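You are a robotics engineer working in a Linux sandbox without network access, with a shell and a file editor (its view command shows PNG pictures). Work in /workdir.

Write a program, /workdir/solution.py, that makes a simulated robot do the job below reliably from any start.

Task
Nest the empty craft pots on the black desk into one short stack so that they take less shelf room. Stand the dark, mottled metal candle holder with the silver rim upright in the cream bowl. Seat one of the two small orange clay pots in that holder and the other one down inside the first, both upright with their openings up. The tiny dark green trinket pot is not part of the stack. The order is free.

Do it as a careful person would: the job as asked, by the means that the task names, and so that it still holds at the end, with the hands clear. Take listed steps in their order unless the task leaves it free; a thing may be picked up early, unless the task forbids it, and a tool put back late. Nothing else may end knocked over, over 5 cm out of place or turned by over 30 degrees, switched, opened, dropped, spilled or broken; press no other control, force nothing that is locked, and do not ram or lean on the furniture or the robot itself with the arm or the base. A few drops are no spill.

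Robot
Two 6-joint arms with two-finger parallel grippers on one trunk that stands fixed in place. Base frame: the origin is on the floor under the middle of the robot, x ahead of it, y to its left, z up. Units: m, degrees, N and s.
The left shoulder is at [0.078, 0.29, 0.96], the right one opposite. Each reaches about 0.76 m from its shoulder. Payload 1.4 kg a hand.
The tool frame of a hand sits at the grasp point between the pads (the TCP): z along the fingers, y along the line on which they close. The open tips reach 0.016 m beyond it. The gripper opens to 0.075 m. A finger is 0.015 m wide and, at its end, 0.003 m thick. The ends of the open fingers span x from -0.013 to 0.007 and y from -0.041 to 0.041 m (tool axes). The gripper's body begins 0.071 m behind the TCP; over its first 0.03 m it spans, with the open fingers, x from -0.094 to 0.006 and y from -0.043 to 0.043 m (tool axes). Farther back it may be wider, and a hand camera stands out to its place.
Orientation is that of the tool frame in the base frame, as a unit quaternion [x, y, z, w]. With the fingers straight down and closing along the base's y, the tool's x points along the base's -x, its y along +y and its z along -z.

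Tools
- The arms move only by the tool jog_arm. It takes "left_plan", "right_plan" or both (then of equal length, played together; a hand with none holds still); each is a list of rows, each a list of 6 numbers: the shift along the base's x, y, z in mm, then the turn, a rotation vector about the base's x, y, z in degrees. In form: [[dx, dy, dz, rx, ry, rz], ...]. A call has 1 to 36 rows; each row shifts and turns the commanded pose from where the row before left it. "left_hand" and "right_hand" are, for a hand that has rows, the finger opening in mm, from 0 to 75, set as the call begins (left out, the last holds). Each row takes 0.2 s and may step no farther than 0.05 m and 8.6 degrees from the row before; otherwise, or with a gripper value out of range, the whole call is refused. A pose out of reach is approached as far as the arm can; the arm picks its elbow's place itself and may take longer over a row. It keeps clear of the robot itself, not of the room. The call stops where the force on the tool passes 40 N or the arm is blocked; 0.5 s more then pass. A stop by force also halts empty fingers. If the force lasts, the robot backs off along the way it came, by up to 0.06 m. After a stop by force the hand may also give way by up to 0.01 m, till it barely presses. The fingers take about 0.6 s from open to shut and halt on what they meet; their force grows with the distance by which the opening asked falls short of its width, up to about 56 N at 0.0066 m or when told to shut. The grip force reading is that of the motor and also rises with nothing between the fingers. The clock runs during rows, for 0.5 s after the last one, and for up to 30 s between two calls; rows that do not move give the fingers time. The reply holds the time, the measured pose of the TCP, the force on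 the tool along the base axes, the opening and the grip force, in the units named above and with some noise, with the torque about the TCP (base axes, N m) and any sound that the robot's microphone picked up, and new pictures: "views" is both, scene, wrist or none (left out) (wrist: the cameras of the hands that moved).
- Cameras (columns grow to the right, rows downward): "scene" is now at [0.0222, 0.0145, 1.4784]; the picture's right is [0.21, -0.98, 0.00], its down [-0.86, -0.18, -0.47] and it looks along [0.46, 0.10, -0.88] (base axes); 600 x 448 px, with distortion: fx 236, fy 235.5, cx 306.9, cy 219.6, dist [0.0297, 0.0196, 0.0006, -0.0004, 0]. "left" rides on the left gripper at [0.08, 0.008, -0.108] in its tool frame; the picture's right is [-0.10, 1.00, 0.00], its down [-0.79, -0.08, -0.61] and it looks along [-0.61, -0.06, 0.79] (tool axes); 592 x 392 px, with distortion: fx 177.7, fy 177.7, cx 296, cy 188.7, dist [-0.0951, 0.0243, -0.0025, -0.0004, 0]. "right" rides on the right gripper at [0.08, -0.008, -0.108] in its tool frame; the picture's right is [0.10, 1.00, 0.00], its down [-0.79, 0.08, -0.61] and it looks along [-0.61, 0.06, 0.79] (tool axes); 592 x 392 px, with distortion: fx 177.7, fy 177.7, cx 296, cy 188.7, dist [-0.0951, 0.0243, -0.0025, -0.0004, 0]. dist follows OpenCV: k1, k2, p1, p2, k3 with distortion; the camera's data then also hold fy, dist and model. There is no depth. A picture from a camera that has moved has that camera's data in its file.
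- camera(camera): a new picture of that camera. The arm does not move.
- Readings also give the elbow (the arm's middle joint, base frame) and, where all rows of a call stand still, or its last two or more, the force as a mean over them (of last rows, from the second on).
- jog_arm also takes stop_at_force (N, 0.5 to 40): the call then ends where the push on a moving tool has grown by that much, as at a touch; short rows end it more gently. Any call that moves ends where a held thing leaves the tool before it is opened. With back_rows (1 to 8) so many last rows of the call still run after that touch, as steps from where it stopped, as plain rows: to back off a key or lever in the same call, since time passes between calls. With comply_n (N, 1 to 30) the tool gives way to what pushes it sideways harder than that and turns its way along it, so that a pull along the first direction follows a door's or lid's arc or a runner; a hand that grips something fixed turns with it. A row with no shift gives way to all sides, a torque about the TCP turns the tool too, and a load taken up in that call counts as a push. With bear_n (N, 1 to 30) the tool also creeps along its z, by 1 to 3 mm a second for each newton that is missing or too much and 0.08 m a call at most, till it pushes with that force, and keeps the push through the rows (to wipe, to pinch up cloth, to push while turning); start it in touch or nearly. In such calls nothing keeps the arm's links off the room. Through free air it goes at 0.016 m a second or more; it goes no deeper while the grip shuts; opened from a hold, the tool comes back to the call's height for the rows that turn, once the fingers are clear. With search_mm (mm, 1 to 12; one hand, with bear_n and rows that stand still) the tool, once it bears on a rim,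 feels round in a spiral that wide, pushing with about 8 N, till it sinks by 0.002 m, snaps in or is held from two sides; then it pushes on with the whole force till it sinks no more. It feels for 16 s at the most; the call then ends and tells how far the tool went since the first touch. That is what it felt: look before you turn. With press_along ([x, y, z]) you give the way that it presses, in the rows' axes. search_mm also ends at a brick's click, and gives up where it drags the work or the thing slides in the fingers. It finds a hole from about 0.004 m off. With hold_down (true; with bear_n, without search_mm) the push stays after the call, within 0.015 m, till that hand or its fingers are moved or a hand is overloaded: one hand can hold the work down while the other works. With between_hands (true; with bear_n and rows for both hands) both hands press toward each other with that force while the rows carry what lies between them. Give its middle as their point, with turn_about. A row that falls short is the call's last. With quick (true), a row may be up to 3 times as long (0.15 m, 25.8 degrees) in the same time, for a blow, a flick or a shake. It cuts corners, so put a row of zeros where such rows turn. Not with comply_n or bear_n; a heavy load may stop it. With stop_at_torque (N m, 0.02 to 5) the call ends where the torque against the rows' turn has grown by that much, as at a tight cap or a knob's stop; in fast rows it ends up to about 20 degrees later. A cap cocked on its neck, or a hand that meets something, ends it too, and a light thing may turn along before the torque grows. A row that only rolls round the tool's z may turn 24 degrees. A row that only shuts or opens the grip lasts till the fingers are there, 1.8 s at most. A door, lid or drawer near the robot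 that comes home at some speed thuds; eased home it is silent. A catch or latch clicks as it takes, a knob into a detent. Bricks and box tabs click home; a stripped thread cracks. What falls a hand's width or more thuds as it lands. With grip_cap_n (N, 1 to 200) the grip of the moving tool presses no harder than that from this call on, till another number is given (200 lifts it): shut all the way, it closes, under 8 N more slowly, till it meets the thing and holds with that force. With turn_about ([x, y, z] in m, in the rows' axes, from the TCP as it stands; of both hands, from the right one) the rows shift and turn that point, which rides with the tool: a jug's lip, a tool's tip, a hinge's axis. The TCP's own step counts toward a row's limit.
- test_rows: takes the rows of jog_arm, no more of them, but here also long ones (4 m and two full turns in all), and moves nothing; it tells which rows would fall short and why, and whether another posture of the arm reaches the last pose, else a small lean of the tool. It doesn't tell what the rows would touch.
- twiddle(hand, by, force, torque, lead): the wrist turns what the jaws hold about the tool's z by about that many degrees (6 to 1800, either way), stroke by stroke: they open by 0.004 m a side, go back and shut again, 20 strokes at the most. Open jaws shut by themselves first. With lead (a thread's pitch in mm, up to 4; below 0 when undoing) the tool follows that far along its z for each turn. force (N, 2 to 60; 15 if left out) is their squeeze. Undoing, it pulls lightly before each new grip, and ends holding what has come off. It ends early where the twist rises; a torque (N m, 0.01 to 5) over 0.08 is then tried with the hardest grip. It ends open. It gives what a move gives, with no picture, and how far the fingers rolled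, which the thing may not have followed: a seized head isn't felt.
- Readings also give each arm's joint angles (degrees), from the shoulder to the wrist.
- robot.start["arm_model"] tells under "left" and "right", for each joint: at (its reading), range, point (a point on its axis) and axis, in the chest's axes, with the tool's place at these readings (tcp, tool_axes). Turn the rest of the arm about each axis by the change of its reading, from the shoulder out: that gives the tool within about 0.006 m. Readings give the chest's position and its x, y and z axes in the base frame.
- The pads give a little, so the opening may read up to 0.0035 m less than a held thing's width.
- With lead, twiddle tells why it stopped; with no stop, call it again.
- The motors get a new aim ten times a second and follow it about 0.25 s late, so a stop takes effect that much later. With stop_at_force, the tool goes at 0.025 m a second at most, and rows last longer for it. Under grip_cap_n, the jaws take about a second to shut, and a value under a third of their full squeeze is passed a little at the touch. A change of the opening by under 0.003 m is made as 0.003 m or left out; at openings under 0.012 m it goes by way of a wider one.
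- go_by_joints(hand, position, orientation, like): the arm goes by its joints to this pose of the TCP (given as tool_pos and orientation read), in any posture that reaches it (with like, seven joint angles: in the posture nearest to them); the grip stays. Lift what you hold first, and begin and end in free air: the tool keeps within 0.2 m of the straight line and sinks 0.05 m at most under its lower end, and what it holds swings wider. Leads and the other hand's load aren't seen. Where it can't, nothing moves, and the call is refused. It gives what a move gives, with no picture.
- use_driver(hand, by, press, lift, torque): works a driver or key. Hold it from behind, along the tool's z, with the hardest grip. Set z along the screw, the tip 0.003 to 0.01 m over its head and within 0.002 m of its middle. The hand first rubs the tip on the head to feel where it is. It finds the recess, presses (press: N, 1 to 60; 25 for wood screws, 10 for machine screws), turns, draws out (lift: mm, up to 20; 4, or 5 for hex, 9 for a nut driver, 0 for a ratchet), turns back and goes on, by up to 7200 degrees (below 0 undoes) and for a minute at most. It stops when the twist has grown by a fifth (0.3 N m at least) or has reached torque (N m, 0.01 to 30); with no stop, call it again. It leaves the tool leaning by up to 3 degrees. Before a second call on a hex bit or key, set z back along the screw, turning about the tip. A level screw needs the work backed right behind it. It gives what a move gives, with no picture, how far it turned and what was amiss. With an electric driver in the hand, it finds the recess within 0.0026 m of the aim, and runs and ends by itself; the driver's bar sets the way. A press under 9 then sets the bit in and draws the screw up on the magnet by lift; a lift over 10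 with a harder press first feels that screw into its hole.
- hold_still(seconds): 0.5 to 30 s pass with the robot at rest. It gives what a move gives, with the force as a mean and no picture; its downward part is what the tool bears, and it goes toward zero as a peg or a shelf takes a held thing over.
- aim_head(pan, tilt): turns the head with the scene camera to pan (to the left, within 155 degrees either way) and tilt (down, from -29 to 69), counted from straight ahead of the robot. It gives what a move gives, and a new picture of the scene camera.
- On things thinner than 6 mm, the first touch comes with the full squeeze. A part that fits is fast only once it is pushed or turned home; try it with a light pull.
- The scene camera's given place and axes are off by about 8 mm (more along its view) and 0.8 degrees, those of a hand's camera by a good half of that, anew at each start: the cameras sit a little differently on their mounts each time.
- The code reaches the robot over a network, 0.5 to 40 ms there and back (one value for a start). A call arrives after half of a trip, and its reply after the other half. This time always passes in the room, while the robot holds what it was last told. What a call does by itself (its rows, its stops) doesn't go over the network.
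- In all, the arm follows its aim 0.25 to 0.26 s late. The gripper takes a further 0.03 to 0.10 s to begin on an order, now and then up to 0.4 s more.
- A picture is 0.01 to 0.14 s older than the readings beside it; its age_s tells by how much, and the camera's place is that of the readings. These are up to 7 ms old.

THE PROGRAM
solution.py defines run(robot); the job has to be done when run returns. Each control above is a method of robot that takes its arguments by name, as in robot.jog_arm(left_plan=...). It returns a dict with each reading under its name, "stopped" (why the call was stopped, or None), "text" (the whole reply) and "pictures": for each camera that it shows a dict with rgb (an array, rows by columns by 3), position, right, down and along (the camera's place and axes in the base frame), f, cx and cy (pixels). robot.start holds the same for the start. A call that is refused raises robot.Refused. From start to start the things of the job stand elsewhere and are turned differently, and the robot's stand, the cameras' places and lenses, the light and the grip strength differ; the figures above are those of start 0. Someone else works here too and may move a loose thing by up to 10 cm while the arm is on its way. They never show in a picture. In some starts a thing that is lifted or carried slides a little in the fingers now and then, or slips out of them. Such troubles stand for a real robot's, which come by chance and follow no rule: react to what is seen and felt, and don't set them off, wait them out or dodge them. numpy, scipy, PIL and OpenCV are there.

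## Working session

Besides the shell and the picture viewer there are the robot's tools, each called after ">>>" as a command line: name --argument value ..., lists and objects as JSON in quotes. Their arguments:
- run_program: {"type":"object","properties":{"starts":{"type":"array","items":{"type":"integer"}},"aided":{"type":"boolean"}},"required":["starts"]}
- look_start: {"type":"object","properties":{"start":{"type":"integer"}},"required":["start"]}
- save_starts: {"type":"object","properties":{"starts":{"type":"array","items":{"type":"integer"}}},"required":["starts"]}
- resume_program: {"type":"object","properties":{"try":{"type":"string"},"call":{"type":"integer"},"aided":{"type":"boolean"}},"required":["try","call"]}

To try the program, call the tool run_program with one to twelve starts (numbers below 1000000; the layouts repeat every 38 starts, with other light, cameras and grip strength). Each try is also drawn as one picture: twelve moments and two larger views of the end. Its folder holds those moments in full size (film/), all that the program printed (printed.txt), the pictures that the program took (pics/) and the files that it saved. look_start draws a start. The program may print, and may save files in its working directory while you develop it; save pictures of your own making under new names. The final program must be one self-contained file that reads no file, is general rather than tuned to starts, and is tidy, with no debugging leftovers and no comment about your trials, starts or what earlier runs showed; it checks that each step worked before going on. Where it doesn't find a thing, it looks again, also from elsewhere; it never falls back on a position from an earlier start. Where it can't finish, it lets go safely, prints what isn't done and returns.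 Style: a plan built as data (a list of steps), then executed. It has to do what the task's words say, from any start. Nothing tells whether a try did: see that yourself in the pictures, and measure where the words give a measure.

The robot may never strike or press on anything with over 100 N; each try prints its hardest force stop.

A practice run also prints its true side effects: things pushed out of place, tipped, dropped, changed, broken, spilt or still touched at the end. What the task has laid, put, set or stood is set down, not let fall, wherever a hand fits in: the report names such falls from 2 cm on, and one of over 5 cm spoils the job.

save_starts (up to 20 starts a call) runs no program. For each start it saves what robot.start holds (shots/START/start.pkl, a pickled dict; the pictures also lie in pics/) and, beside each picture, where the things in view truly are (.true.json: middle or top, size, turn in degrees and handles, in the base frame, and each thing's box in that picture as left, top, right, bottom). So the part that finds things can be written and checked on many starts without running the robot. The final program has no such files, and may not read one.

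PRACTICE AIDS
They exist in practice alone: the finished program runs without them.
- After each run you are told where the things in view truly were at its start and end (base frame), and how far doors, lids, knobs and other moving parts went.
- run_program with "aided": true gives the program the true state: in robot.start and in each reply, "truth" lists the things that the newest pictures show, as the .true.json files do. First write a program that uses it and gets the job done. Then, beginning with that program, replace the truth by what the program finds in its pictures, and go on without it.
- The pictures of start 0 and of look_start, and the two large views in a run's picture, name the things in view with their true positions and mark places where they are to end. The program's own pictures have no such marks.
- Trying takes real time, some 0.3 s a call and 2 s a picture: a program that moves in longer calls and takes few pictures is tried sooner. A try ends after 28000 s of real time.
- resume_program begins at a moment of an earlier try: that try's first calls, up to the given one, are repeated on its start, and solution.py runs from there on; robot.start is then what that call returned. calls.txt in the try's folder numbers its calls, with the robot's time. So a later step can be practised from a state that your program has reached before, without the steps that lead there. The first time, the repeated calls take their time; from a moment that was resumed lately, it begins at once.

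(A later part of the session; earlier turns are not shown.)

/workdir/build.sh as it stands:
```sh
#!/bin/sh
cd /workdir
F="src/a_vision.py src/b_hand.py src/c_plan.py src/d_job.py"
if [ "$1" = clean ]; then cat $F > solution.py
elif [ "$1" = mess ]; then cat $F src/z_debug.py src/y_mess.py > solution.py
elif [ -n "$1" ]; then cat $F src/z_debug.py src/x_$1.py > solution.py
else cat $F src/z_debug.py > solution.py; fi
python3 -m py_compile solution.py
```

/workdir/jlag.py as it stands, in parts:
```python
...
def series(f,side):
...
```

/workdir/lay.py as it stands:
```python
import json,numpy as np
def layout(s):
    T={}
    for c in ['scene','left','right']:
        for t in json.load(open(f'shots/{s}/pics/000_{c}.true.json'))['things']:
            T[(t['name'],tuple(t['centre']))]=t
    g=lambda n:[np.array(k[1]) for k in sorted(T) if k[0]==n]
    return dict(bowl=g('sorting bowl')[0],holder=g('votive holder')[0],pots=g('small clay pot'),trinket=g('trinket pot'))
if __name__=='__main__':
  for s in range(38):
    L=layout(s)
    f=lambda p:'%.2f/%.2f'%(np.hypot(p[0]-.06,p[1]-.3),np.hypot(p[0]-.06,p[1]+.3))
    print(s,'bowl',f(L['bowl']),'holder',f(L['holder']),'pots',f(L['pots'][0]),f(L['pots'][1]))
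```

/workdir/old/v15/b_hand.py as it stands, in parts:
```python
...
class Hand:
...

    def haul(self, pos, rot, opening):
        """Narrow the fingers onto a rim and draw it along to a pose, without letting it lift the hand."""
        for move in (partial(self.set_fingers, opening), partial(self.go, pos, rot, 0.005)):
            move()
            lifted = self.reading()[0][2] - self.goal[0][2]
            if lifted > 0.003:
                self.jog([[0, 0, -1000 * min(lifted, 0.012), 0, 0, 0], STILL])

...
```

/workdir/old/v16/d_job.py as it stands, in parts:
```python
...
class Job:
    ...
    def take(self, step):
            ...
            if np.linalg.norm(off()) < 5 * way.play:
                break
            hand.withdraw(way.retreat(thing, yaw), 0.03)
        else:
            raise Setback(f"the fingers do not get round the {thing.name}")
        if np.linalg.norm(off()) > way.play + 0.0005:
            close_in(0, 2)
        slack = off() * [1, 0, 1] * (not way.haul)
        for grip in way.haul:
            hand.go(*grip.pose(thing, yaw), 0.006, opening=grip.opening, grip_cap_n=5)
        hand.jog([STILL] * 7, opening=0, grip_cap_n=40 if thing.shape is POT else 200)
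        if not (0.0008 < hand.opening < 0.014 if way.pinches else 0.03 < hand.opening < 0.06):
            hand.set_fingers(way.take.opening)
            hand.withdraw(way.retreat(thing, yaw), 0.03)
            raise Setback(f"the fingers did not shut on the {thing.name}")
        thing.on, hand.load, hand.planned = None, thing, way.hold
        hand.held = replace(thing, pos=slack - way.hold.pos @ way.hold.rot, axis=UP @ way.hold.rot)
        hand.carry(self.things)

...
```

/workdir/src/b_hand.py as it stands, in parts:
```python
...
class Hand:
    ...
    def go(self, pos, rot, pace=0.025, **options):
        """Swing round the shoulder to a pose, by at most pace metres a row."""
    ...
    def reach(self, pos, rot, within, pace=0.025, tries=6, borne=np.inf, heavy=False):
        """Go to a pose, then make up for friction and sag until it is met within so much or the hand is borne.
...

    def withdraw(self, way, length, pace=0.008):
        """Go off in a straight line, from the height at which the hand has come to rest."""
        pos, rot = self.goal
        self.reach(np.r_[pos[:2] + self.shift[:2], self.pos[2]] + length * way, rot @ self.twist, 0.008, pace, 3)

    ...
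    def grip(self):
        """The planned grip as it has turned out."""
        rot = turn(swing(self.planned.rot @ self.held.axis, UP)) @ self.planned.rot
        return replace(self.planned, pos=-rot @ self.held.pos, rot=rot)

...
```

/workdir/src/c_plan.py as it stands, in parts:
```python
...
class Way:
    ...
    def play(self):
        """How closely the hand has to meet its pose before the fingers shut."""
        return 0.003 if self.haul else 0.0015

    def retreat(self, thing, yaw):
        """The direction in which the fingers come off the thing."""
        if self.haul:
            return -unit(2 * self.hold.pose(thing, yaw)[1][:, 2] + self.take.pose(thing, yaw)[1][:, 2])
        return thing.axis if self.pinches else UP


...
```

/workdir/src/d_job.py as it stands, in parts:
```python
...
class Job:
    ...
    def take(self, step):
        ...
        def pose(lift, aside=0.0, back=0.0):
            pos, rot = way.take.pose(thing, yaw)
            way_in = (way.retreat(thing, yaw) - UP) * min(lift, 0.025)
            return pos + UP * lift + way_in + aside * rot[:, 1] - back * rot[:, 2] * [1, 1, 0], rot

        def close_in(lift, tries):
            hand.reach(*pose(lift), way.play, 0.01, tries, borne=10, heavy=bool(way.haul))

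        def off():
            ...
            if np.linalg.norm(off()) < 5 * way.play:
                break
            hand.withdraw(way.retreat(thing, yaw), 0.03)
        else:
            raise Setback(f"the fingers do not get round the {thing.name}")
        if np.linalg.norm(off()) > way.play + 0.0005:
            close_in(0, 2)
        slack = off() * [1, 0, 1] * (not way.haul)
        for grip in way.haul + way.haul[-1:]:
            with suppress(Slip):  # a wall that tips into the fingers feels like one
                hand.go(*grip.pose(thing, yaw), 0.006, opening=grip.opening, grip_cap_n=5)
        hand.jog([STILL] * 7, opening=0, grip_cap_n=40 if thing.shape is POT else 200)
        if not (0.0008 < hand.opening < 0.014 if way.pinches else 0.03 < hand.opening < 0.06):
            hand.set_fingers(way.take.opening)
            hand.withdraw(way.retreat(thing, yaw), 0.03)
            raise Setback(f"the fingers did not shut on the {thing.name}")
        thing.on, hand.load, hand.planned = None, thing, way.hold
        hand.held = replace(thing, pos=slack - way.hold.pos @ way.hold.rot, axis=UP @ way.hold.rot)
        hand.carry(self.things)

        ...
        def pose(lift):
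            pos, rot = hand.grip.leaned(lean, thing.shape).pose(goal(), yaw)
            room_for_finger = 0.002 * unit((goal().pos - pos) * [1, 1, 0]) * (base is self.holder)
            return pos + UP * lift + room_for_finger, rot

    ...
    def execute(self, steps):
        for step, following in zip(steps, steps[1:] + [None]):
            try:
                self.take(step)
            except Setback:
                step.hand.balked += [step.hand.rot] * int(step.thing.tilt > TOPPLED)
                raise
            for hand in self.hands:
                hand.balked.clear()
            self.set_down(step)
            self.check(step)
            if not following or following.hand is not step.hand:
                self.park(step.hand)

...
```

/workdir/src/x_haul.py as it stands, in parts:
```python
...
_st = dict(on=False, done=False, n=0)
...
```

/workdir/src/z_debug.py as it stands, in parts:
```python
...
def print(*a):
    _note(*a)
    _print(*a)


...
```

```bash
cd /workdir && cat > t43.py <<'EOF'
import sys,numpy as np
from jlag import series
o=series(f'runs/{sys.argv[1]}/log.pkl',sys.argv[2])
for x in o:
    if int(sys.argv[3])<=x[0]+1<=int(sys.argv[4]): print(x[0]+1,'cmd',x[2][[1,2,3]],'act',x[3][[1,2,3]],'read',x[4][[1,2,3]],'err',(x[2]-x[3])[[1,2,3]],'mm',x[5]*1000,'F',x[8])
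EOF
python3 t43.py 043_start240 right 53 67; echo; python3 t43.py 043_start240 right 160 176
```

```text
53 cmd [ 55.7  79.5 -20.2] act [ 55.1  78.9 -19.5] read [ 55.1  78.9 -19.4] err [ 0.6  0.6 -0.8] mm [-1.7 -1.1 -8.5] F [0.4, 0.1, 1.9]
54 cmd [68.3 54.8 -7.3] act [67.4 55.1 -7.2] read [67.4 55.1 -7.1] err [ 0.9 -0.3 -0.1] mm [-0.7  2.1 -7.9] F [-1.9, 0.3, 1.5]
55 cmd [68.3 54.8 -7.3] act [67.4 55.1 -7.2] read [67.4 55.1 -7.1] err [ 0.9 -0.3 -0.1] mm [-0.7  2.1 -7.9] F [-1.7, -0.4, 1.3]
56 cmd [ 75.8  45.    3.5] act [ 74.7  45.9   2.6] read [ 74.7  45.9   2.6] err [ 1.2 -1.   0.8] mm [-1.7  1.1 -9.5] F [-8.0, -2.7, 1.4]
57 cmd [ 77.5  43.6   4.1] act [ 76.7  44.3   3.5] read [ 76.7  44.3   3.5] err [ 0.8 -0.7  0.6] mm [-1.2  1.  -5.7] F [-7.3, -3.0, 1.4]
58 cmd [ 77.3  43.7   3.9] act [ 76.7  44.4   3.4] read [ 76.7  44.3   3.5] err [ 0.6 -0.7  0.5] mm [-0.8  0.7 -3.6] F [-7.2, -1.0, 0.7]
59 cmd [ 77.1  43.8   3.8] act [ 76.7  44.3   3.4] read [ 76.8  44.1   3.6] err [ 0.4 -0.5  0.4] mm [-0.8  1.1 -2.1] F [-7.0, -2.1, 2.1]
60 cmd [ 77.1  43.8   3.8] act [ 76.7  44.3   3.4] read [ 76.8  44.1   3.6] err [ 0.4 -0.5  0.4] mm [-0.8  1.  -2.2] F [-6.7, -1.6, 1.5]
61 cmd [ 81.8  38.9   4.7] act [ 81.   39.6   4.8] read [ 81.   39.7   4.8] err [ 0.8 -0.7 -0.1] mm [-0.3  1.6 -4.7] F [-10.0, -2.5, 3.8]
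62 cmd [ 91.7  24.    9.8] act [ 93.2  22.6  11.4] read [ 93.3  22.5  11.5] err [-1.5  1.3 -1.5] mm [  4.2   2.6  13.7] F [8.6, 2.9, -3.0]
63 cmd [ 93.2  22.3   8. ] act [ 93.2  21.8   7.9] read [ 93.1  22.    7.7] err [ 0.1  0.5  0.1] mm [-2.2  1.  -4.7] F [6.6, 1.6, -1.4]
64 cmd [ 90.6  26.5   8.4] act [ 89.2  28.1   6.9] read [ 89.3  27.8   7.1] err [ 1.4 -1.6  1.5] mm [-2.8 -0.  -9.4] F [-15.6, -4.2, 4.0]
65 cmd [ 90.6  26.5   8.4] act [ 89.3  28.    7. ] read [ 89.4  27.6   7.3] err [ 1.3 -1.6  1.4] mm [-2.6  0.3 -8.7] F [-7.2, -2.4, 2.7]
66 cmd [ 79.4  42.    4. ] act [ 80.   43.5   2.3] read [ 80.   43.5   2.3] err [-0.5 -1.5  1.7] mm [  2.8   2.1  12.1] F [-7.9, -1.9, -0.5]
67 cmd [ 79.   40.6   5.4] act [ 79.6  41.6   4.8] read [ 79.7  41.3   5. ] err [-0.6 -1.   0.6] mm [  3.7   1.7  13.3] F [-1.5, -1.2, -1.2]

160 cmd [81.9 34.8 -0.4] act [ 81.9  37.    0.5] read [ 81.9  37.    0.3] err [ 0.1 -2.2 -0.9] mm [  8.1   1.2  19.9] F [-9.0, -1.9, 2.1]
161 cmd [82.3 34.5 -0.4] act [ 82.4  36.2   1.1] read [ 82.4  36.2   1.1] err [-0.1 -1.7 -1.5] mm [  8.1   1.4  20.3] F [-3.0, -1.1, 1.4]
162 cmd [82.3 34.5 -0.4] act [ 82.4  36.2   1.1] read [ 82.4  36.2   1.1] err [-0.1 -1.7 -1.5] mm [  8.1   1.4  20.4] F [-3.8, -1.9, 1.7]
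163 cmd [ 88.9  26.    2.2] act [ 90.6  26.2   5.2] read [ 90.6  26.3   5.1] err [-1.8 -0.3 -3. ] mm [ 11.9   2.   34.8] F [10.3, 2.5, -2.4]
164 cmd [ 90.5  24.1   0.7] act [ 90.9  26.3   2.3] read [ 91.   26.1   2.3] err [-0.4 -2.3 -1.6] mm [ 10.4   1.7  28.6] F [8.3, 1.7, -0.7]
165 cmd [ 96.5  17.    1.4] act [ 95.5  16.4   5.2] read [ 95.5  16.5   5.2] err [ 1.   0.6 -3.8] mm [11.   1.7 -5.2] F [-2.4, -1.1, 3.4]
166 cmd [ 96.5  16.    5.7] act [ 97.   16.1   6.3] read [ 97.4  15.3   6.8] err [-0.4 -0.1 -0.7] mm [ 5.9  1.3  8.2] F [1.5, -0.4, -0.3]
167 cmd [ 94.9  21.    3.8] act [ 97.3  16.7   6.2] read [ 97.4  16.6   6.2] err [-2.4  4.3 -2.3] mm [ 7.4  1.6  3.3] F [-1.0, -0.1, 0.3]
168 cmd [ 97.3  16.7   6.2] act [ 97.3  16.6   6.2] read [ 97.4  16.5   6.2] err [-0.1  0.1 -0.1] mm [-0.1  0.  -0.1] F [-1.1, 0.0, 0.0]
169 cmd [ 96.   18.1   6.1] act [ 99.2  15.3   7.5] read [ 99.2  15.4   7.5] err [-3.2  2.7 -1.4] mm [ 10.3   1.   22.9] F [2.2, 1.0, -4.4]
170 cmd [ 95.8  23.5   0.9] act [ 98.4  15.4   5.5] read [ 98.4  15.4   5.5] err [-2.6  8.  -4.6] mm [  2.4  -0.5 -16.4] F [2.4, 0.5, -4.1]
171 cmd [ 96.4  18.9   4.8] act [ 98.4  15.4   5.5] read [ 98.4  15.4   5.5] err [-2.1  3.5 -0.7] mm [ 3.1 -0.4  0. ] F [2.1, 0.6, -4.4]
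172 cmd [ 93.4  25.2   1.9] act [ 92.5  25.    3.8] read [ 92.7  24.6   4.1] err [ 0.9  0.2 -2. ] mm [ 0.4  1.1 -6.1] F [-10.6, -2.8, 3.0]
173 cmd [ 89.4  21.2  25.3] act [ 90.3  18.   24.6] read [ 90.3  17.9  24.6] err [-0.8  3.3  0.6] mm [ -2.5   0.4 -16.3] F [-2.9, -0.7, 1.0]
174 cmd [ 89.4  21.3  25.2] act [ 90.2  18.   24.6] read [ 90.1  17.9  24.7] err [-0.8  3.3  0.6] mm [ -2.8  -0.1 -17.6] F [-2.5, -0.6, 1.3]
175 cmd [ 89.4  21.3  25.2] act [ 90.2  18.   24.6] read [ 90.2  17.9  24.7] err [-0.7  3.3  0.7] mm [ -2.8  -0.1 -17.7] F [-2.9, -0.7, 1.3]
176 cmd [ 88.9  22.3  24.6] act [ 91.1  16.8  25.6] read [ 91.1  16.7  25.7] err [-2.1  5.5 -1. ] mm [ -0.9   0.5 -12.7] F [2.2, 0.0, -0.7]
```

```bash
cd /workdir && python3 - <<'EOF'
p='src/d_job.py'; s=open(p).read()
s=s.replace('''            hand.reach(*pose(lift), way.play, 0.01, tries, borne=10, heavy=bool(way.haul))
''','''            hand.reach(*pose(lift), way.play, way.pace, tries, borne=10, heavy=bool(way.haul))
''')
open(p,'w').write(s)
p='src/c_plan.py'; s=open(p).read()
s=s.replace('''        return 0.003 if self.haul else 0.0015

''','''        return 0.003 if self.haul else 0.0015

    @property
    def pace(self):
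        """How far the hand goes in a row as it closes in.  A stretched arm overshoots unless it goes slowly."""
        return 0.003 if self.haul else 0.01

''')
open(p,'w').write(s)
p='src/x_haul.py'; s=open(p).read()
s=s.replace('''    except Setback:
        _st["on"] = False
        print("haul", _st["line"])
        raise''','''    except Slip:
        _st["line"] += " SLIP"
        raise
    except Setback:
        _st["on"] = False
        print("haul", _st["line"])
        raise''')
open(p,'w').write(s)
EOF
./build.sh haul; python3 - <<'EOF'
from lay import layout
import numpy as np
for s in range(38):
    L=layout(s);h=L['holder'];b=L['bowl']
    R=min(np.hypot(h[0]-0.06,h[1]-y) for y in(.3,-.3));B=min(np.hypot(b[0]-0.06,b[1]-y) for y in(.3,-.3))
    if R>0.66 or B>0.68: print(s,round(R,3),round(B,3),end=' | ')
EOF
```

```text
3 0.769 0.692 | 4 0.69 0.706 | 8 0.522 0.72 | 10 0.76 0.701 | 11 0.725 0.502 | 12 0.756 0.684 | 13 0.708 0.539 | 14 0.457 0.704 | 15 0.666 0.615 | 18 0.728 0.635 | 19 0.764 0.692 | 29 0.582 0.692 | 31 0.616 0.704 | 32 0.392 0.687 | 33 0.479 0.735 | 35 0.614 0.702 | 37 0.557 0.699 | 
```

>>> run_program --starts '[240,1000,1038,1076,1114,1152,1006,1007]' --aided true

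```text
start 240: the program ran to its end; ended at 175 s after 93 calls; force stops 0; side effects: none; picture: runs/044_start240/film.png
truly, at the start (base frame, m): votive holder middle [0.803, -0.16, 0.771], turned -71.0 degrees; sorting bowl middle [0.706, 0.074, 0.762], turned 103.0 degrees; small clay pot middle [0.66, -0.126, 0.763], turned 97.0 degrees; small clay pot middle [0.598, -0.011, 0.763], turned -139.0 degrees; trinket pot lid middle [0.613, 0.207, 0.781], turned -45.0 degrees; trinket pot middle [0.613, 0.207, 0.757], turned -45.0 degrees
truly, at the end (base frame, m): votive holder middle [0.355, 0.01, 0.771], turned -24.0 degrees; sorting bowl middle [0.706, 0.074, 0.762], turned 103.0 degrees; small clay pot middle [0.428, -0.052, 0.763], turned -130.0 degrees; small clay pot middle [0.355, 0.228, 0.763], turned -108.0 degrees
plan 21s: pot>[38 24] r47; holder>[38  2] r64N; pot>holder l12R; pot>pot r52; holder>bowl l62R
haul R=0.756 cam+1 el32 | o45 m6,0,9 t67 > -2,0,0 0d | o3 m-13,1,-35 t44 > -22,10,29 50d | o3 m4,-1,-8 t49 > -30,11,19 51d | o2 m4,0,6 t49 > -25,12,19 49d
Not done: practice: stopped after the haul
end tilts [('holder', 0), ('g bowl', 0), ('ay pot', 0), ('ay pot', 0)]

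start 1000: the program ran to its end; ended at 186 s after 98 calls; force stops 0; side effects: none; picture: runs/044_start1000/film.png
truly, at the start (base frame, m): votive holder middle [0.803, -0.159, 0.771], turned -71.0 degrees; sorting bowl middle [0.706, 0.075, 0.762], turned 103.0 degrees; small clay pot middle [0.66, -0.126, 0.763], turned 97.0 degrees; small clay pot middle [0.598, -0.011, 0.763], turned -139.0 degrees; trinket pot lid middle [0.613, 0.207, 0.781], turned -45.0 degrees; trinket pot middle [0.613, 0.207, 0.757], turned -45.0 degrees
truly, at the end (base frame, m): votive holder middle [0.392, 0.01, 0.771], turned -23.0 degrees; sorting bowl middle [0.706, 0.075, 0.762], turned 103.0 degrees; small clay pot middle [0.389, 0.253, 0.763], turned 140.0 degrees; small clay pot middle [0.501, 0.068, 0.763], turned 115.0 degrees
plan 23s: pot>[38 24] r42; holder>[38  0] r59N; pot>holder l12R; pot>pot r37; holder>bowl l52R
haul R=0.757 cam-1 el18 | o40 m7,2,8 t61 > -7,1,2 3d | o5 m17,0,38 t55 > -21,0,19 56d | o5 m5,-2,12 t50 > -16,1,19 53d | o3 m2,-1,6 t49 > -8,4,19 49d
Not done: practice: stopped after the haul
end tilts [('holder', 0), ('g bowl', 0), ('ay pot', 0), ('ay pot', 0)]

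start 1038: the program ran to its end; ended at 190 s after 102 calls; force stops 0; side effects: none; picture: runs/044_start1038/film.png
truly, at the start (base frame, m): votive holder middle [0.803, -0.159, 0.771], turned -71.0 degrees; sorting bowl middle [0.706, 0.075, 0.762], turned 103.0 degrees; small clay pot middle [0.66, -0.126, 0.763], turned 97.0 degrees; small clay pot middle [0.598, -0.011, 0.763], turned -139.0 degrees; trinket pot lid middle [0.613, 0.207, 0.781], turned -45.0 degrees; trinket pot middle [0.613, 0.207, 0.757], turned -45.0 degrees
truly, at the end (base frame, m): votive holder middle [0.376, -0.008, 0.771], turned -25.0 degrees; sorting bowl middle [0.706, 0.075, 0.762], turned 103.0 degrees; small clay pot middle [0.372, 0.235, 0.763], turned 140.0 degrees; small clay pot middle [0.578, 0.014, 0.763], turned 166.0 degrees
plan 20s: pot>[38 24] r47; holder>[38  0] r64N; pot>holder l12R; pot>pot l42; holder>bowl l57R
haul R=0.755 cam+1 el18 | o41 m17,-3,35 t67 > -12,2,11 18d | o4 m12,-3,23 t51 > -18,10,19 52d | o3 m3,-2,4 t48 > -15,9,19 49d | o2 m8,-2,-3 t50 > -21,11,19 51d
Not done: practice: stopped after the haul
end tilts [('holder', 0), ('g bowl', 0), ('ay pot', 0), ('ay pot', 0)]

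start 1076: the program ran to its end; ended at 417 s after 181 calls; force stops 0; side effects: none; picture: runs/044_start1076/film.png
truly, at the start (base frame, m): votive holder middle [0.803, -0.16, 0.771], turned -71.0 degrees; sorting bowl middle [0.706, 0.074, 0.762], turned 103.0 degrees; small clay pot middle [0.66, -0.126, 0.763], turned 97.0 degrees; small clay pot middle [0.598, -0.011, 0.763], turned -139.0 degrees; trinket pot lid middle [0.613, 0.207, 0.781], turned -45.0 degrees; trinket pot middle [0.613, 0.207, 0.757], turned -45.0 degrees
truly, at the end (base frame, m): votive holder middle [0.385, 0.014, 0.771], turned -81.0 degrees; sorting bowl middle [0.706, 0.074, 0.762], turned 103.0 degrees; small clay pot middle [0.379, 0.239, 0.763], turned 138.0 degrees; small clay pot middle [0.598, -0.011, 0.763], turned -139.0 degrees
plan 21s: pot>[38 24] r47; holder>[38  2] r59N; pot>holder l12R; pot>pot l42; holder>bowl l57R
haul R=0.764 cam-1 el18 | o42 m11,1,25 t63 > -16,-1,0 0d | o0 m1,1,2 t47 > -2,1,0 0d | o0 m1,1,2 t47 > -2,1,0 0d | o0 m1,1,2 t47 > -2,1,0 0d
Setback: the fingers did not shut on the holder
tumble0 7s pot q1.06 tilt 0 yaw 0 [596.  -2. 764.] truth ([0.598, -0.011, 0.763], 0)
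tumble1 7s pot q1.08 tilt 0 yaw 0 [371. 237. 764.] truth ([0.379, 0.239, 0.763], 0)
plan 13s: holder>[38  2] r64N; pot>holder l12R; pot>pot l42; holder>bowl l57R
  !! call 112 t=259.9 ['stopped in row 2 (right hand): the held thing left the tool; the commanded pose is now the measured one']
haul R=0.769 cam-1 el20 | o43 m12,1,22 t69 > -12,-2,0 0d | o3 m-6,-1,-27 t47 > -13,0,20 50d SLIP | o0 m-5,-1,-11 t56 > -35,-2,9 93d
Setback: the fingers did not shut on the holder
tumble2 8s holder q0.88 tilt 90 yaw -169 [ 777. -161.  782.] truth ([0.777, -0.169, 0.781], 90)
tumble3 12s pot q1.10 tilt 0 yaw 0 [598.  -5. 764.] truth ([0.598, -0.011, 0.763], 0)
tumble4 7s pot q1.07 tilt 0 yaw 0 [375. 249. 764.] truth ([0.379, 0.239, 0.763], 0)
plan 4s: holder>[38  2] r5R
Not done: practice: stopped after the haul
end tilts [('holder', 0), ('g bowl', 0), ('ay pot', 0), ('ay pot', 0)]

start 1114: the program ran to its end; ended at 179 s after 95 calls; force stops 0; side effects: none; picture: runs/044_start1114/film.png
truly, at the start (base frame, m): votive holder middle [0.803, -0.159, 0.771], turned -71.0 degrees; sorting bowl middle [0.706, 0.075, 0.762], turned 103.0 degrees; small clay pot middle [0.66, -0.126, 0.763], turned 97.0 degrees; small clay pot middle [0.598, -0.011, 0.763], turned -139.0 degrees; trinket pot lid middle [0.613, 0.207, 0.781], turned -45.0 degrees; trinket pot middle [0.613, 0.207, 0.757], turned -45.0 degrees
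truly, at the end (base frame, m): votive holder middle [0.385, 0.005, 0.771], turned -26.0 degrees; sorting bowl middle [0.706, 0.075, 0.762], turned 103.0 degrees; small clay pot middle [0.378, 0.232, 0.763], turned 138.0 degrees; small clay pot middle [0.598, -0.011, 0.763], turned -139.0 degrees
plan 17s: pot>[38 24] r47; holder>[38  2] r64N; pot>holder l12R; pot>pot l42; holder>bowl l57R
haul R=0.756 cam-1 el16 | o42 m10,1,29 t62 > -1,0,0 0d | o6 m3,3,10 t50 > -27,6,20 53d | o6 m-5,2,-5 t47 > -25,6,21 52d | o5 m0,2,-8 t49 > -30,6,20 54d
Not done: practice: stopped after the haul
end tilts [('holder', 0), ('g bowl', 0), ('ay pot', 0), ('ay pot', 0)]

start 1152: the program ran to its end; ended at 297 s after 137 calls; force stops 0; side effects: none; picture: runs/044_start1152/film.png
truly, at the start (base frame, m): votive holder middle [0.803, -0.16, 0.771], turned -71.0 degrees; sorting bowl middle [0.706, 0.074, 0.762], turned 103.0 degrees; small clay pot middle [0.66, -0.126, 0.763], turned 97.0 degrees; small clay pot middle [0.598, -0.011, 0.763], turned -139.0 degrees; trinket pot lid middle [0.613, 0.207, 0.781], turned -45.0 degrees; trinket pot middle [0.613, 0.207, 0.757], turned -45.0 degrees
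truly, at the end (base frame, m): votive holder middle [0.387, 0.005, 0.771], turned -22.0 degrees; sorting bowl middle [0.706, 0.074, 0.762], turned 103.0 degrees; small clay pot middle [0.363, 0.226, 0.763], turned 139.0 degrees; small clay pot middle [0.585, 0.001, 0.763], turned 167.0 degrees
plan 21s: pot>[42 -2] l42; holder>[38  8] r64N; pot>holder l12R; pot>pot r47; holder>bowl l57R
  !! call 33 t=79.3 ['stopped in row 7 (left hand): the held thing left the tool; the commanded pose is now the measured one']
Setback: stopped in row 7 (left hand): the held thing left the tool; the commanded pose is now the measured one
tumble0 6s pot q1.06 tilt 0 yaw 0 [ 675. -109.  764.] truth ([0.66, -0.126, 0.763], 0)
tumble1 5s pot q1.01 tilt 0 yaw 0 [613.  11. 764.] truth ([0.602, -0.013, 0.763], 0)
plan 19s: pot>[38 24] r47; holder>[40  2] r64N; pot>holder l12R; pot>pot l47; holder>bowl l57R
haul R=0.756 cam-1 el18 | o41 m5,2,11 t61 > 3,0,0 0d | o3 m-4,1,-15 t48 > -24,5,20 50d | o3 m5,1,-1 t51 > -24,5,20 51d | o2 m4,1,-1 t50 > -28,5,20 51d
Not done: practice: stopped after the haul
end tilts [('holder', 0), ('g bowl', 0), ('ay pot', 0), ('ay pot', 0)]

start 1006: the program ran to its end; ended at 118 s after 55 calls; force stops 0; side effects: none; picture: runs/044_start1006/film.png
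truly, at the start (base frame, m): votive holder middle [0.78, -0.193, 0.771], turned -55.0 degrees; sorting bowl middle [0.676, 0.145, 0.762], turned 44.0 degrees; small clay pot middle [0.605, -0.068, 0.763], turned -28.0 degrees; small clay pot middle [0.527, 0.009, 0.763], turned 67.0 degrees; trinket pot lid middle [0.571, 0.25, 0.781], turned -45.0 degrees; trinket pot middle [0.571, 0.25, 0.757], turned -45.0 degrees
truly, at the end (base frame, m): votive holder middle [0.381, 0.01, 0.771], turned -20.0 degrees; sorting bowl middle [0.676, 0.145, 0.762], turned 44.0 degrees; small clay pot middle [0.605, -0.068, 0.763], turned -28.0 degrees; small clay pot middle [0.527, 0.009, 0.763], turned 67.0 degrees; trinket pot lid middle [0.571, 0.25, 0.781], turned -45.0 degrees
plan 14s: holder>[38  2] r54N; pot>holder l27R; pot>pot r37; holder>bowl l47R
haul R=0.728 cam-1 el60 | o37 m8,-2,5 t56 > -2,-1,2 3d | o3 m3,-1,-5 t42 > -32,-2,19 45d | o3 m3,-1,-5 t42 > -32,-2,19 45d | o3 m3,-1,-5 t42 > -32,-2,19 45d
Not done: practice: stopped after the haul
end tilts [('holder', 0), ('g bowl', 0), ('ay pot', 0), ('ay pot', 0)]

start 1007: the program ran to its end; ended at 125 s after 61 calls; force stops 0; side effects: none; picture: runs/044_start1007/film.png
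truly, at the start (base frame, m): votive holder middle [0.806, -0.137, 0.771], turned 166.0 degrees; sorting bowl middle [0.743, 0.191, 0.762], turned 172.0 degrees; small clay pot middle [0.582, -0.067, 0.763], turned 158.0 degrees; small clay pot middle [0.547, 0.057, 0.763], turned 115.0 degrees; trinket pot lid middle [0.568, 0.357, 0.781], turned -45.0 degrees; trinket pot middle [0.568, 0.357, 0.757], turned -45.0 degrees
truly, at the end (base frame, m): votive holder middle [0.383, -0.01, 0.771], turned -160.0 degrees; sorting bowl middle [0.743, 0.191, 0.762], turned 172.0 degrees; small clay pot middle [0.582, -0.067, 0.763], turned 158.0 degrees; small clay pot middle [0.547, 0.057, 0.763], turned 115.0 degrees; trinket pot lid middle [0.568, 0.357, 0.781], turned -45.0 degrees; trinket pot middle [0.568, 0.357, 0.757], turned -45.0 degrees
plan 17s: holder>[38  0] r59N; pot>holder l22R; pot>pot r32; holder>bowl l57R
haul R=0.764 cam-1 el49 | o43 m8,1,6 t68 > -1,3,3 4d | o3 m6,2,-5 t50 > -36,3,19 53d | o3 m6,2,-5 t50 > -36,3,19 53d | o3 m6,2,-5 t50 > -36,3,19 53d
Not done: practice: stopped after the haul
end tilts [('holder', 0), ('g bowl', 0), ('ay pot', 0), ('ay pot', 0)]
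```

```bash
cd /workdir && python3 - <<'EOF'
p='src/d_job.py'; s=open(p).read()
s=s.replace('''        for grip in way.haul + way.haul[-1:]:
            with suppress(Slip):  # a wall that tips into the fingers feels like one
                hand.go(*grip.pose(thing, yaw), 0.006, opening=grip.opening, grip_cap_n=5)
''','''        for grip in way.haul:
            hand.haul(*grip.pose(thing, yaw), grip.opening)
''')
open(p,'w').write(s)
p='src/b_hand.py'; s=open(p).read()
s=s.replace('''    def withdraw(self, way, length, pace=0.008):''','''    def haul(self, pos, rot, opening):
        """Go to a pose while the fingers gently narrow.  A wall that tips in between them is felt as a slip."""
        for _ in range(2):
            with suppress(Slip):
                return self.go(pos, rot, 0.006, opening=opening, grip_cap_n=5)

    def withdraw(self, way, length, pace=0.008):''')
open(p,'w').write(s)
EOF
./build.sh clean; awk 'length>120{print FILENAME": "FNR}' solution.py; python3 -m pyflakes solution.py 2>&1 | head; grep -nE "truth|open\(|pickle|debug|_note|trial|start [0-9]" solution.py; wc -l solution.py; mkdir -p old/v17; cp src/* old/v17/; cp solution.py old/v17/solution_clean.py
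```

```text
python3.13: No module named pyflakes
1461 solution.py
```

>>> run_program --starts '[252,253,254,255,256,257,258,259,260,261,262,263]'

```text
start 252: the program ran to its end; ended at 555 s after 305 calls; force stops 0; side effects: none; picture: runs/045_start252/film.png
truly, at the start (base frame, m): votive holder middle [0.612, -0.03, 0.771], turned -96.0 degrees; sorting bowl middle [0.669, 0.139, 0.762], turned 36.0 degrees; small clay pot middle [0.616, -0.181, 0.763], turned -55.0 degrees; small clay pot middle [0.5, 0.094, 0.763], turned -30.0 degrees; trinket pot lid middle [0.477, 0.265, 0.781], turned -45.0 degrees; trinket pot middle [0.477, 0.265, 0.757], turned -45.0 degrees
truly, at the end (base frame, m): votive holder middle [0.672, 0.138, 0.78], turned -18.0 degrees; sorting bowl middle [0.671, 0.138, 0.762], turned 36.0 degrees; small clay pot middle [0.675, 0.132, 0.803], turned 87.0 degrees; small clay pot middle [0.676, 0.132, 0.776], turned 21.0 degrees; trinket pot lid middle [0.477, 0.265, 0.781], turned -45.0 degrees; trinket pot middle [0.477, 0.265, 0.757], turned -45.0 degrees
Setback: stopped in row 9 (right hand): the held thing left the tool; the commanded pose is now the measured one
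Setback: stopped in row 2 (right hand): the held thing left the tool; the commanded pose is now the measured one
Done: both pots are nested in the holder, and the holder stands in the bowl.

start 253: the program ran to its end; ended at 278 s after 197 calls; force stops 0; side effects: none; picture: runs/045_start253/film.png
truly, at the start (base frame, m): votive holder middle [0.678, -0.226, 0.771], turned 102.0 degrees; sorting bowl middle [0.634, 0.084, 0.762], turned -59.0 degrees; small clay pot middle [0.494, -0.236, 0.763], turned 116.0 degrees; small clay pot middle [0.426, -0.037, 0.763], turned -146.0 degrees; trinket pot lid middle [0.564, 0.185, 0.781], turned -45.0 degrees; trinket pot middle [0.564, 0.185, 0.757], turned -45.0 degrees
truly, at the end (base frame, m): votive holder middle [0.635, 0.083, 0.78], turned -179.0 degrees; sorting bowl middle [0.635, 0.084, 0.762], turned -59.0 degrees; small clay pot middle [0.642, 0.084, 0.776], turned -156.0 degrees; small clay pot middle [0.642, 0.086, 0.802], turned -105.0 degrees; pebble middle [0.595, 0.78, 0.939], turned -105.0 degrees
Done: both pots are nested in the holder, and the holder stands in the bowl.

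start 254: the program ran to its end; ended at 265 s after 172 calls; force stops 0; side effects: none; picture: runs/045_start254/film.png
truly, at the start (base frame, m): votive holder middle [0.57, -0.249, 0.771], turned 60.0 degrees; sorting bowl middle [0.607, 0.17, 0.762], turned -116.0 degrees; small clay pot middle [0.56, -0.078, 0.763], turned -175.0 degrees; small clay pot middle [0.414, 0.203, 0.763], turned 49.0 degrees
truly, at the end (base frame, m): votive holder middle [0.607, 0.172, 0.78], turned 147.0 degrees; sorting bowl middle [0.607, 0.17, 0.762], turned -116.0 degrees; small clay pot middle [0.603, 0.161, 0.804], turned -128.0 degrees; small clay pot middle [0.602, 0.158, 0.777], turned 59.0 degrees
Done: both pots are nested in the holder, and the holder stands in the bowl.

start 255: the program ran to its end; ended at 314 s after 207 calls; force stops 0; side effects: none; picture: runs/045_start255/film.png
truly, at the start (base frame, m): votive holder middle [0.521, -0.278, 0.771], turned -50.0 degrees; sorting bowl middle [0.467, 0.059, 0.762], turned -91.0 degrees; small clay pot middle [0.48, -0.128, 0.763], turned -81.0 degrees; small clay pot middle [0.46, 0.297, 0.763], turned -34.0 degrees
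truly, at the end (base frame, m): votive holder middle [0.467, 0.058, 0.78], turned -5.0 degrees; sorting bowl middle [0.467, 0.059, 0.762], turned -91.0 degrees; small clay pot middle [0.46, 0.056, 0.776], turned -72.0 degrees; small clay pot middle [0.46, 0.056, 0.803], turned -66.0 degrees
Setback: the holder is not where it was
Done: both pots are nested in the holder, and the holder stands in the bowl.

start 256: the program ran to its end; ended at 293 s after 206 calls; force stops 0; side effects: none; picture: runs/045_start256/film.png
truly, at the start (base frame, m): votive holder middle [0.571, -0.137, 0.771], turned 141.0 degrees; sorting bowl middle [0.654, 0.053, 0.762], turned -96.0 degrees; small clay pot middle [0.407, -0.095, 0.763], turned 111.0 degrees; small clay pot middle [0.465, 0.157, 0.763], turned 127.0 degrees; trinket pot lid middle [0.454, 0.296, 0.781], turned -45.0 degrees; trinket pot middle [0.454, 0.296, 0.757], turned -45.0 degrees
truly, at the end (base frame, m): votive holder middle [0.655, 0.053, 0.78], turned -151.0 degrees; sorting bowl middle [0.655, 0.053, 0.762], turned -96.0 degrees; small clay pot middle [0.647, 0.047, 0.802], turned 168.0 degrees; small clay pot middle [0.647, 0.048, 0.776], turned 165.0 degrees; trinket pot lid middle [0.454, 0.296, 0.781], turned -45.0 degrees; trinket pot middle [0.454, 0.296, 0.757], turned -45.0 degrees
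Done: both pots are nested in the holder, and the holder stands in the bowl.

start 257: the program ran to its end; ended at 334 s after 218 calls; force stops 0; side effects: none; picture: runs/045_start257/film.png
truly, at the start (base frame, m): votive holder middle [0.63, -0.183, 0.771], turned 9.0 degrees; sorting bowl middle [0.698, 0.033, 0.762], turned -151.0 degrees; small clay pot middle [0.543, -0.041, 0.763], turned 126.0 degrees; small clay pot middle [0.502, 0.117, 0.763], turned -39.0 degrees
truly, at the end (base frame, m): votive holder middle [0.698, 0.033, 0.78], turned 100.0 degrees; sorting bowl middle [0.698, 0.033, 0.762], turned -151.0 degrees; small clay pot middle [0.699, 0.028, 0.803], turned 161.0 degrees; small clay pot middle [0.699, 0.028, 0.776], turned 3.0 degrees
Setback: the pot is not where it was
Done: both pots are nested in the holder, and the holder stands in the bowl.

start 258: the program ran to its end; ended at 213 s after 137 calls; force stops 0; side effects: none; picture: runs/045_start258/film.png
truly, at the start (base frame, m): votive holder middle [0.412, -0.245, 0.771], turned 125.0 degrees; sorting bowl middle [0.525, -0.026, 0.762], turned -90.0 degrees; small clay pot middle [0.367, 0.015, 0.763], turned 9.0 degrees; small clay pot middle [0.667, 0.111, 0.763], turned 12.0 degrees
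truly, at the end (base frame, m): votive holder middle [0.526, -0.026, 0.78], turned 143.0 degrees; sorting bowl middle [0.525, -0.026, 0.762], turned -90.0 degrees; small clay pot middle [0.529, -0.029, 0.776], turned -5.0 degrees; small clay pot middle [0.529, -0.029, 0.802], turned -8.0 degrees
Done: both pots are nested in the holder, and the holder stands in the bowl.

start 259: the program ran to its end; ended at 320 s after 200 calls; force stops 0; side effects: none; picture: runs/045_start259/film.png
truly, at the start (base frame, m): votive holder middle [0.667, -0.193, 0.771], turned -131.0 degrees; sorting bowl middle [0.699, 0.005, 0.762], turned 18.0 degrees; small clay pot middle [0.52, 0.018, 0.763], turned -30.0 degrees; small clay pot middle [0.466, 0.207, 0.763], turned 146.0 degrees; trinket pot lid middle [0.512, 0.3, 0.781], turned -45.0 degrees; trinket pot middle [0.512, 0.3, 0.757], turned -45.0 degrees
truly, at the end (base frame, m): votive holder middle [0.7, 0.004, 0.78], turned -68.0 degrees; sorting bowl middle [0.699, 0.005, 0.762], turned 18.0 degrees; small clay pot middle [0.696, -0.002, 0.802], turned -15.0 degrees; small clay pot middle [0.697, -0.001, 0.776], turned 170.0 degrees; trinket pot lid middle [0.512, 0.3, 0.781], turned -45.0 degrees; trinket pot middle [0.512, 0.3, 0.757], turned -45.0 degrees
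Setback: the pot is not where it was
Done: both pots are nested in the holder, and the holder stands in the bowl.

start 260: the program ran to its end; ended at 247 s after 159 calls; force stops 0; side effects: none; picture: runs/045_start260/film.png
truly, at the start (base frame, m): votive holder middle [0.446, -0.231, 0.771], turned -39.0 degrees; sorting bowl middle [0.689, 0.024, 0.762], turned 71.0 degrees; small clay pot middle [0.527, 0.078, 0.763], turned 103.0 degrees; small clay pot middle [0.472, 0.195, 0.763], turned -159.0 degrees
truly, at the end (base frame, m): votive holder middle [0.69, 0.024, 0.78], turned 31.0 degrees; sorting bowl middle [0.689, 0.024, 0.762], turned 71.0 degrees; small clay pot middle [0.688, 0.02, 0.802], turned 115.0 degrees; small clay pot middle [0.69, 0.02, 0.776], turned -128.0 degrees
Done: both pots are nested in the holder, and the holder stands in the bowl.

start 261: the program ran to its end; ended at 306 s after 199 calls; force stops 0; side effects: none; picture: runs/045_start261/film.png
truly, at the start (base frame, m): votive holder middle [0.525, -0.183, 0.771], turned -71.0 degrees; sorting bowl middle [0.75, 0.047, 0.762], turned 115.0 degrees; small clay pot middle [0.453, -0.009, 0.763], turned -152.0 degrees; small clay pot middle [0.485, 0.197, 0.763], turned 105.0 degrees
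truly, at the end (base frame, m): votive holder middle [0.731, 0.044, 0.78], turned -62.0 degrees; sorting bowl middle [0.731, 0.044, 0.762], turned 109.0 degrees; small clay pot middle [0.739, 0.04, 0.776], turned -149.0 degrees; small clay pot middle [0.738, 0.041, 0.803], turned 79.0 degrees
Done: both pots are nested in the holder, and the holder stands in the bowl.

start 262: the program ran to its end; ended at 273 s after 173 calls; force stops 0; side effects: none; picture: runs/045_start262/film.png
truly, at the start (base frame, m): votive holder middle [0.519, -0.178, 0.771], turned 146.0 degrees; sorting bowl middle [0.676, -0.056, 0.762], turned -156.0 degrees; small clay pot middle [0.435, 0.008, 0.763], turned 82.0 degrees; small clay pot middle [0.637, 0.164, 0.763], turned 121.0 degrees
truly, at the end (base frame, m): votive holder middle [0.676, -0.056, 0.78], turned 143.0 degrees; sorting bowl middle [0.676, -0.056, 0.762], turned -156.0 degrees; small clay pot middle [0.677, -0.062, 0.776], turned 74.0 degrees; small clay pot middle [0.677, -0.062, 0.802], turned 87.0 degrees
Setback: stopped in row 8 (right hand): the held thing left the tool; the commanded pose is now the measured one
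Done: both pots are nested in the holder, and the holder stands in the bowl.

start 263: the program ran to its end; ended at 404 s after 277 calls; force stops 0; side effects: none; picture: runs/045_start263/film.png
truly, at the start (base frame, m): votive holder middle [0.656, -0.152, 0.771], turned 53.0 degrees; sorting bowl middle [0.71, 0.034, 0.762], turned 124.0 degrees; small clay pot middle [0.535, 0.085, 0.763], turned 136.0 degrees; small clay pot middle [0.628, 0.185, 0.763], turned 162.0 degrees
truly, at the end (base frame, m): votive holder middle [0.669, 0.104, 0.78], turned 75.0 degrees; sorting bowl middle [0.668, 0.104, 0.762], turned 125.0 degrees; small clay pot middle [0.672, 0.095, 0.802], turned 131.0 degrees; small clay pot middle [0.673, 0.095, 0.776], turned 174.0 degrees
Setback: the bowl is not where it was
Done: both pots are nested in the holder, and the holder stands in the bowl.
```

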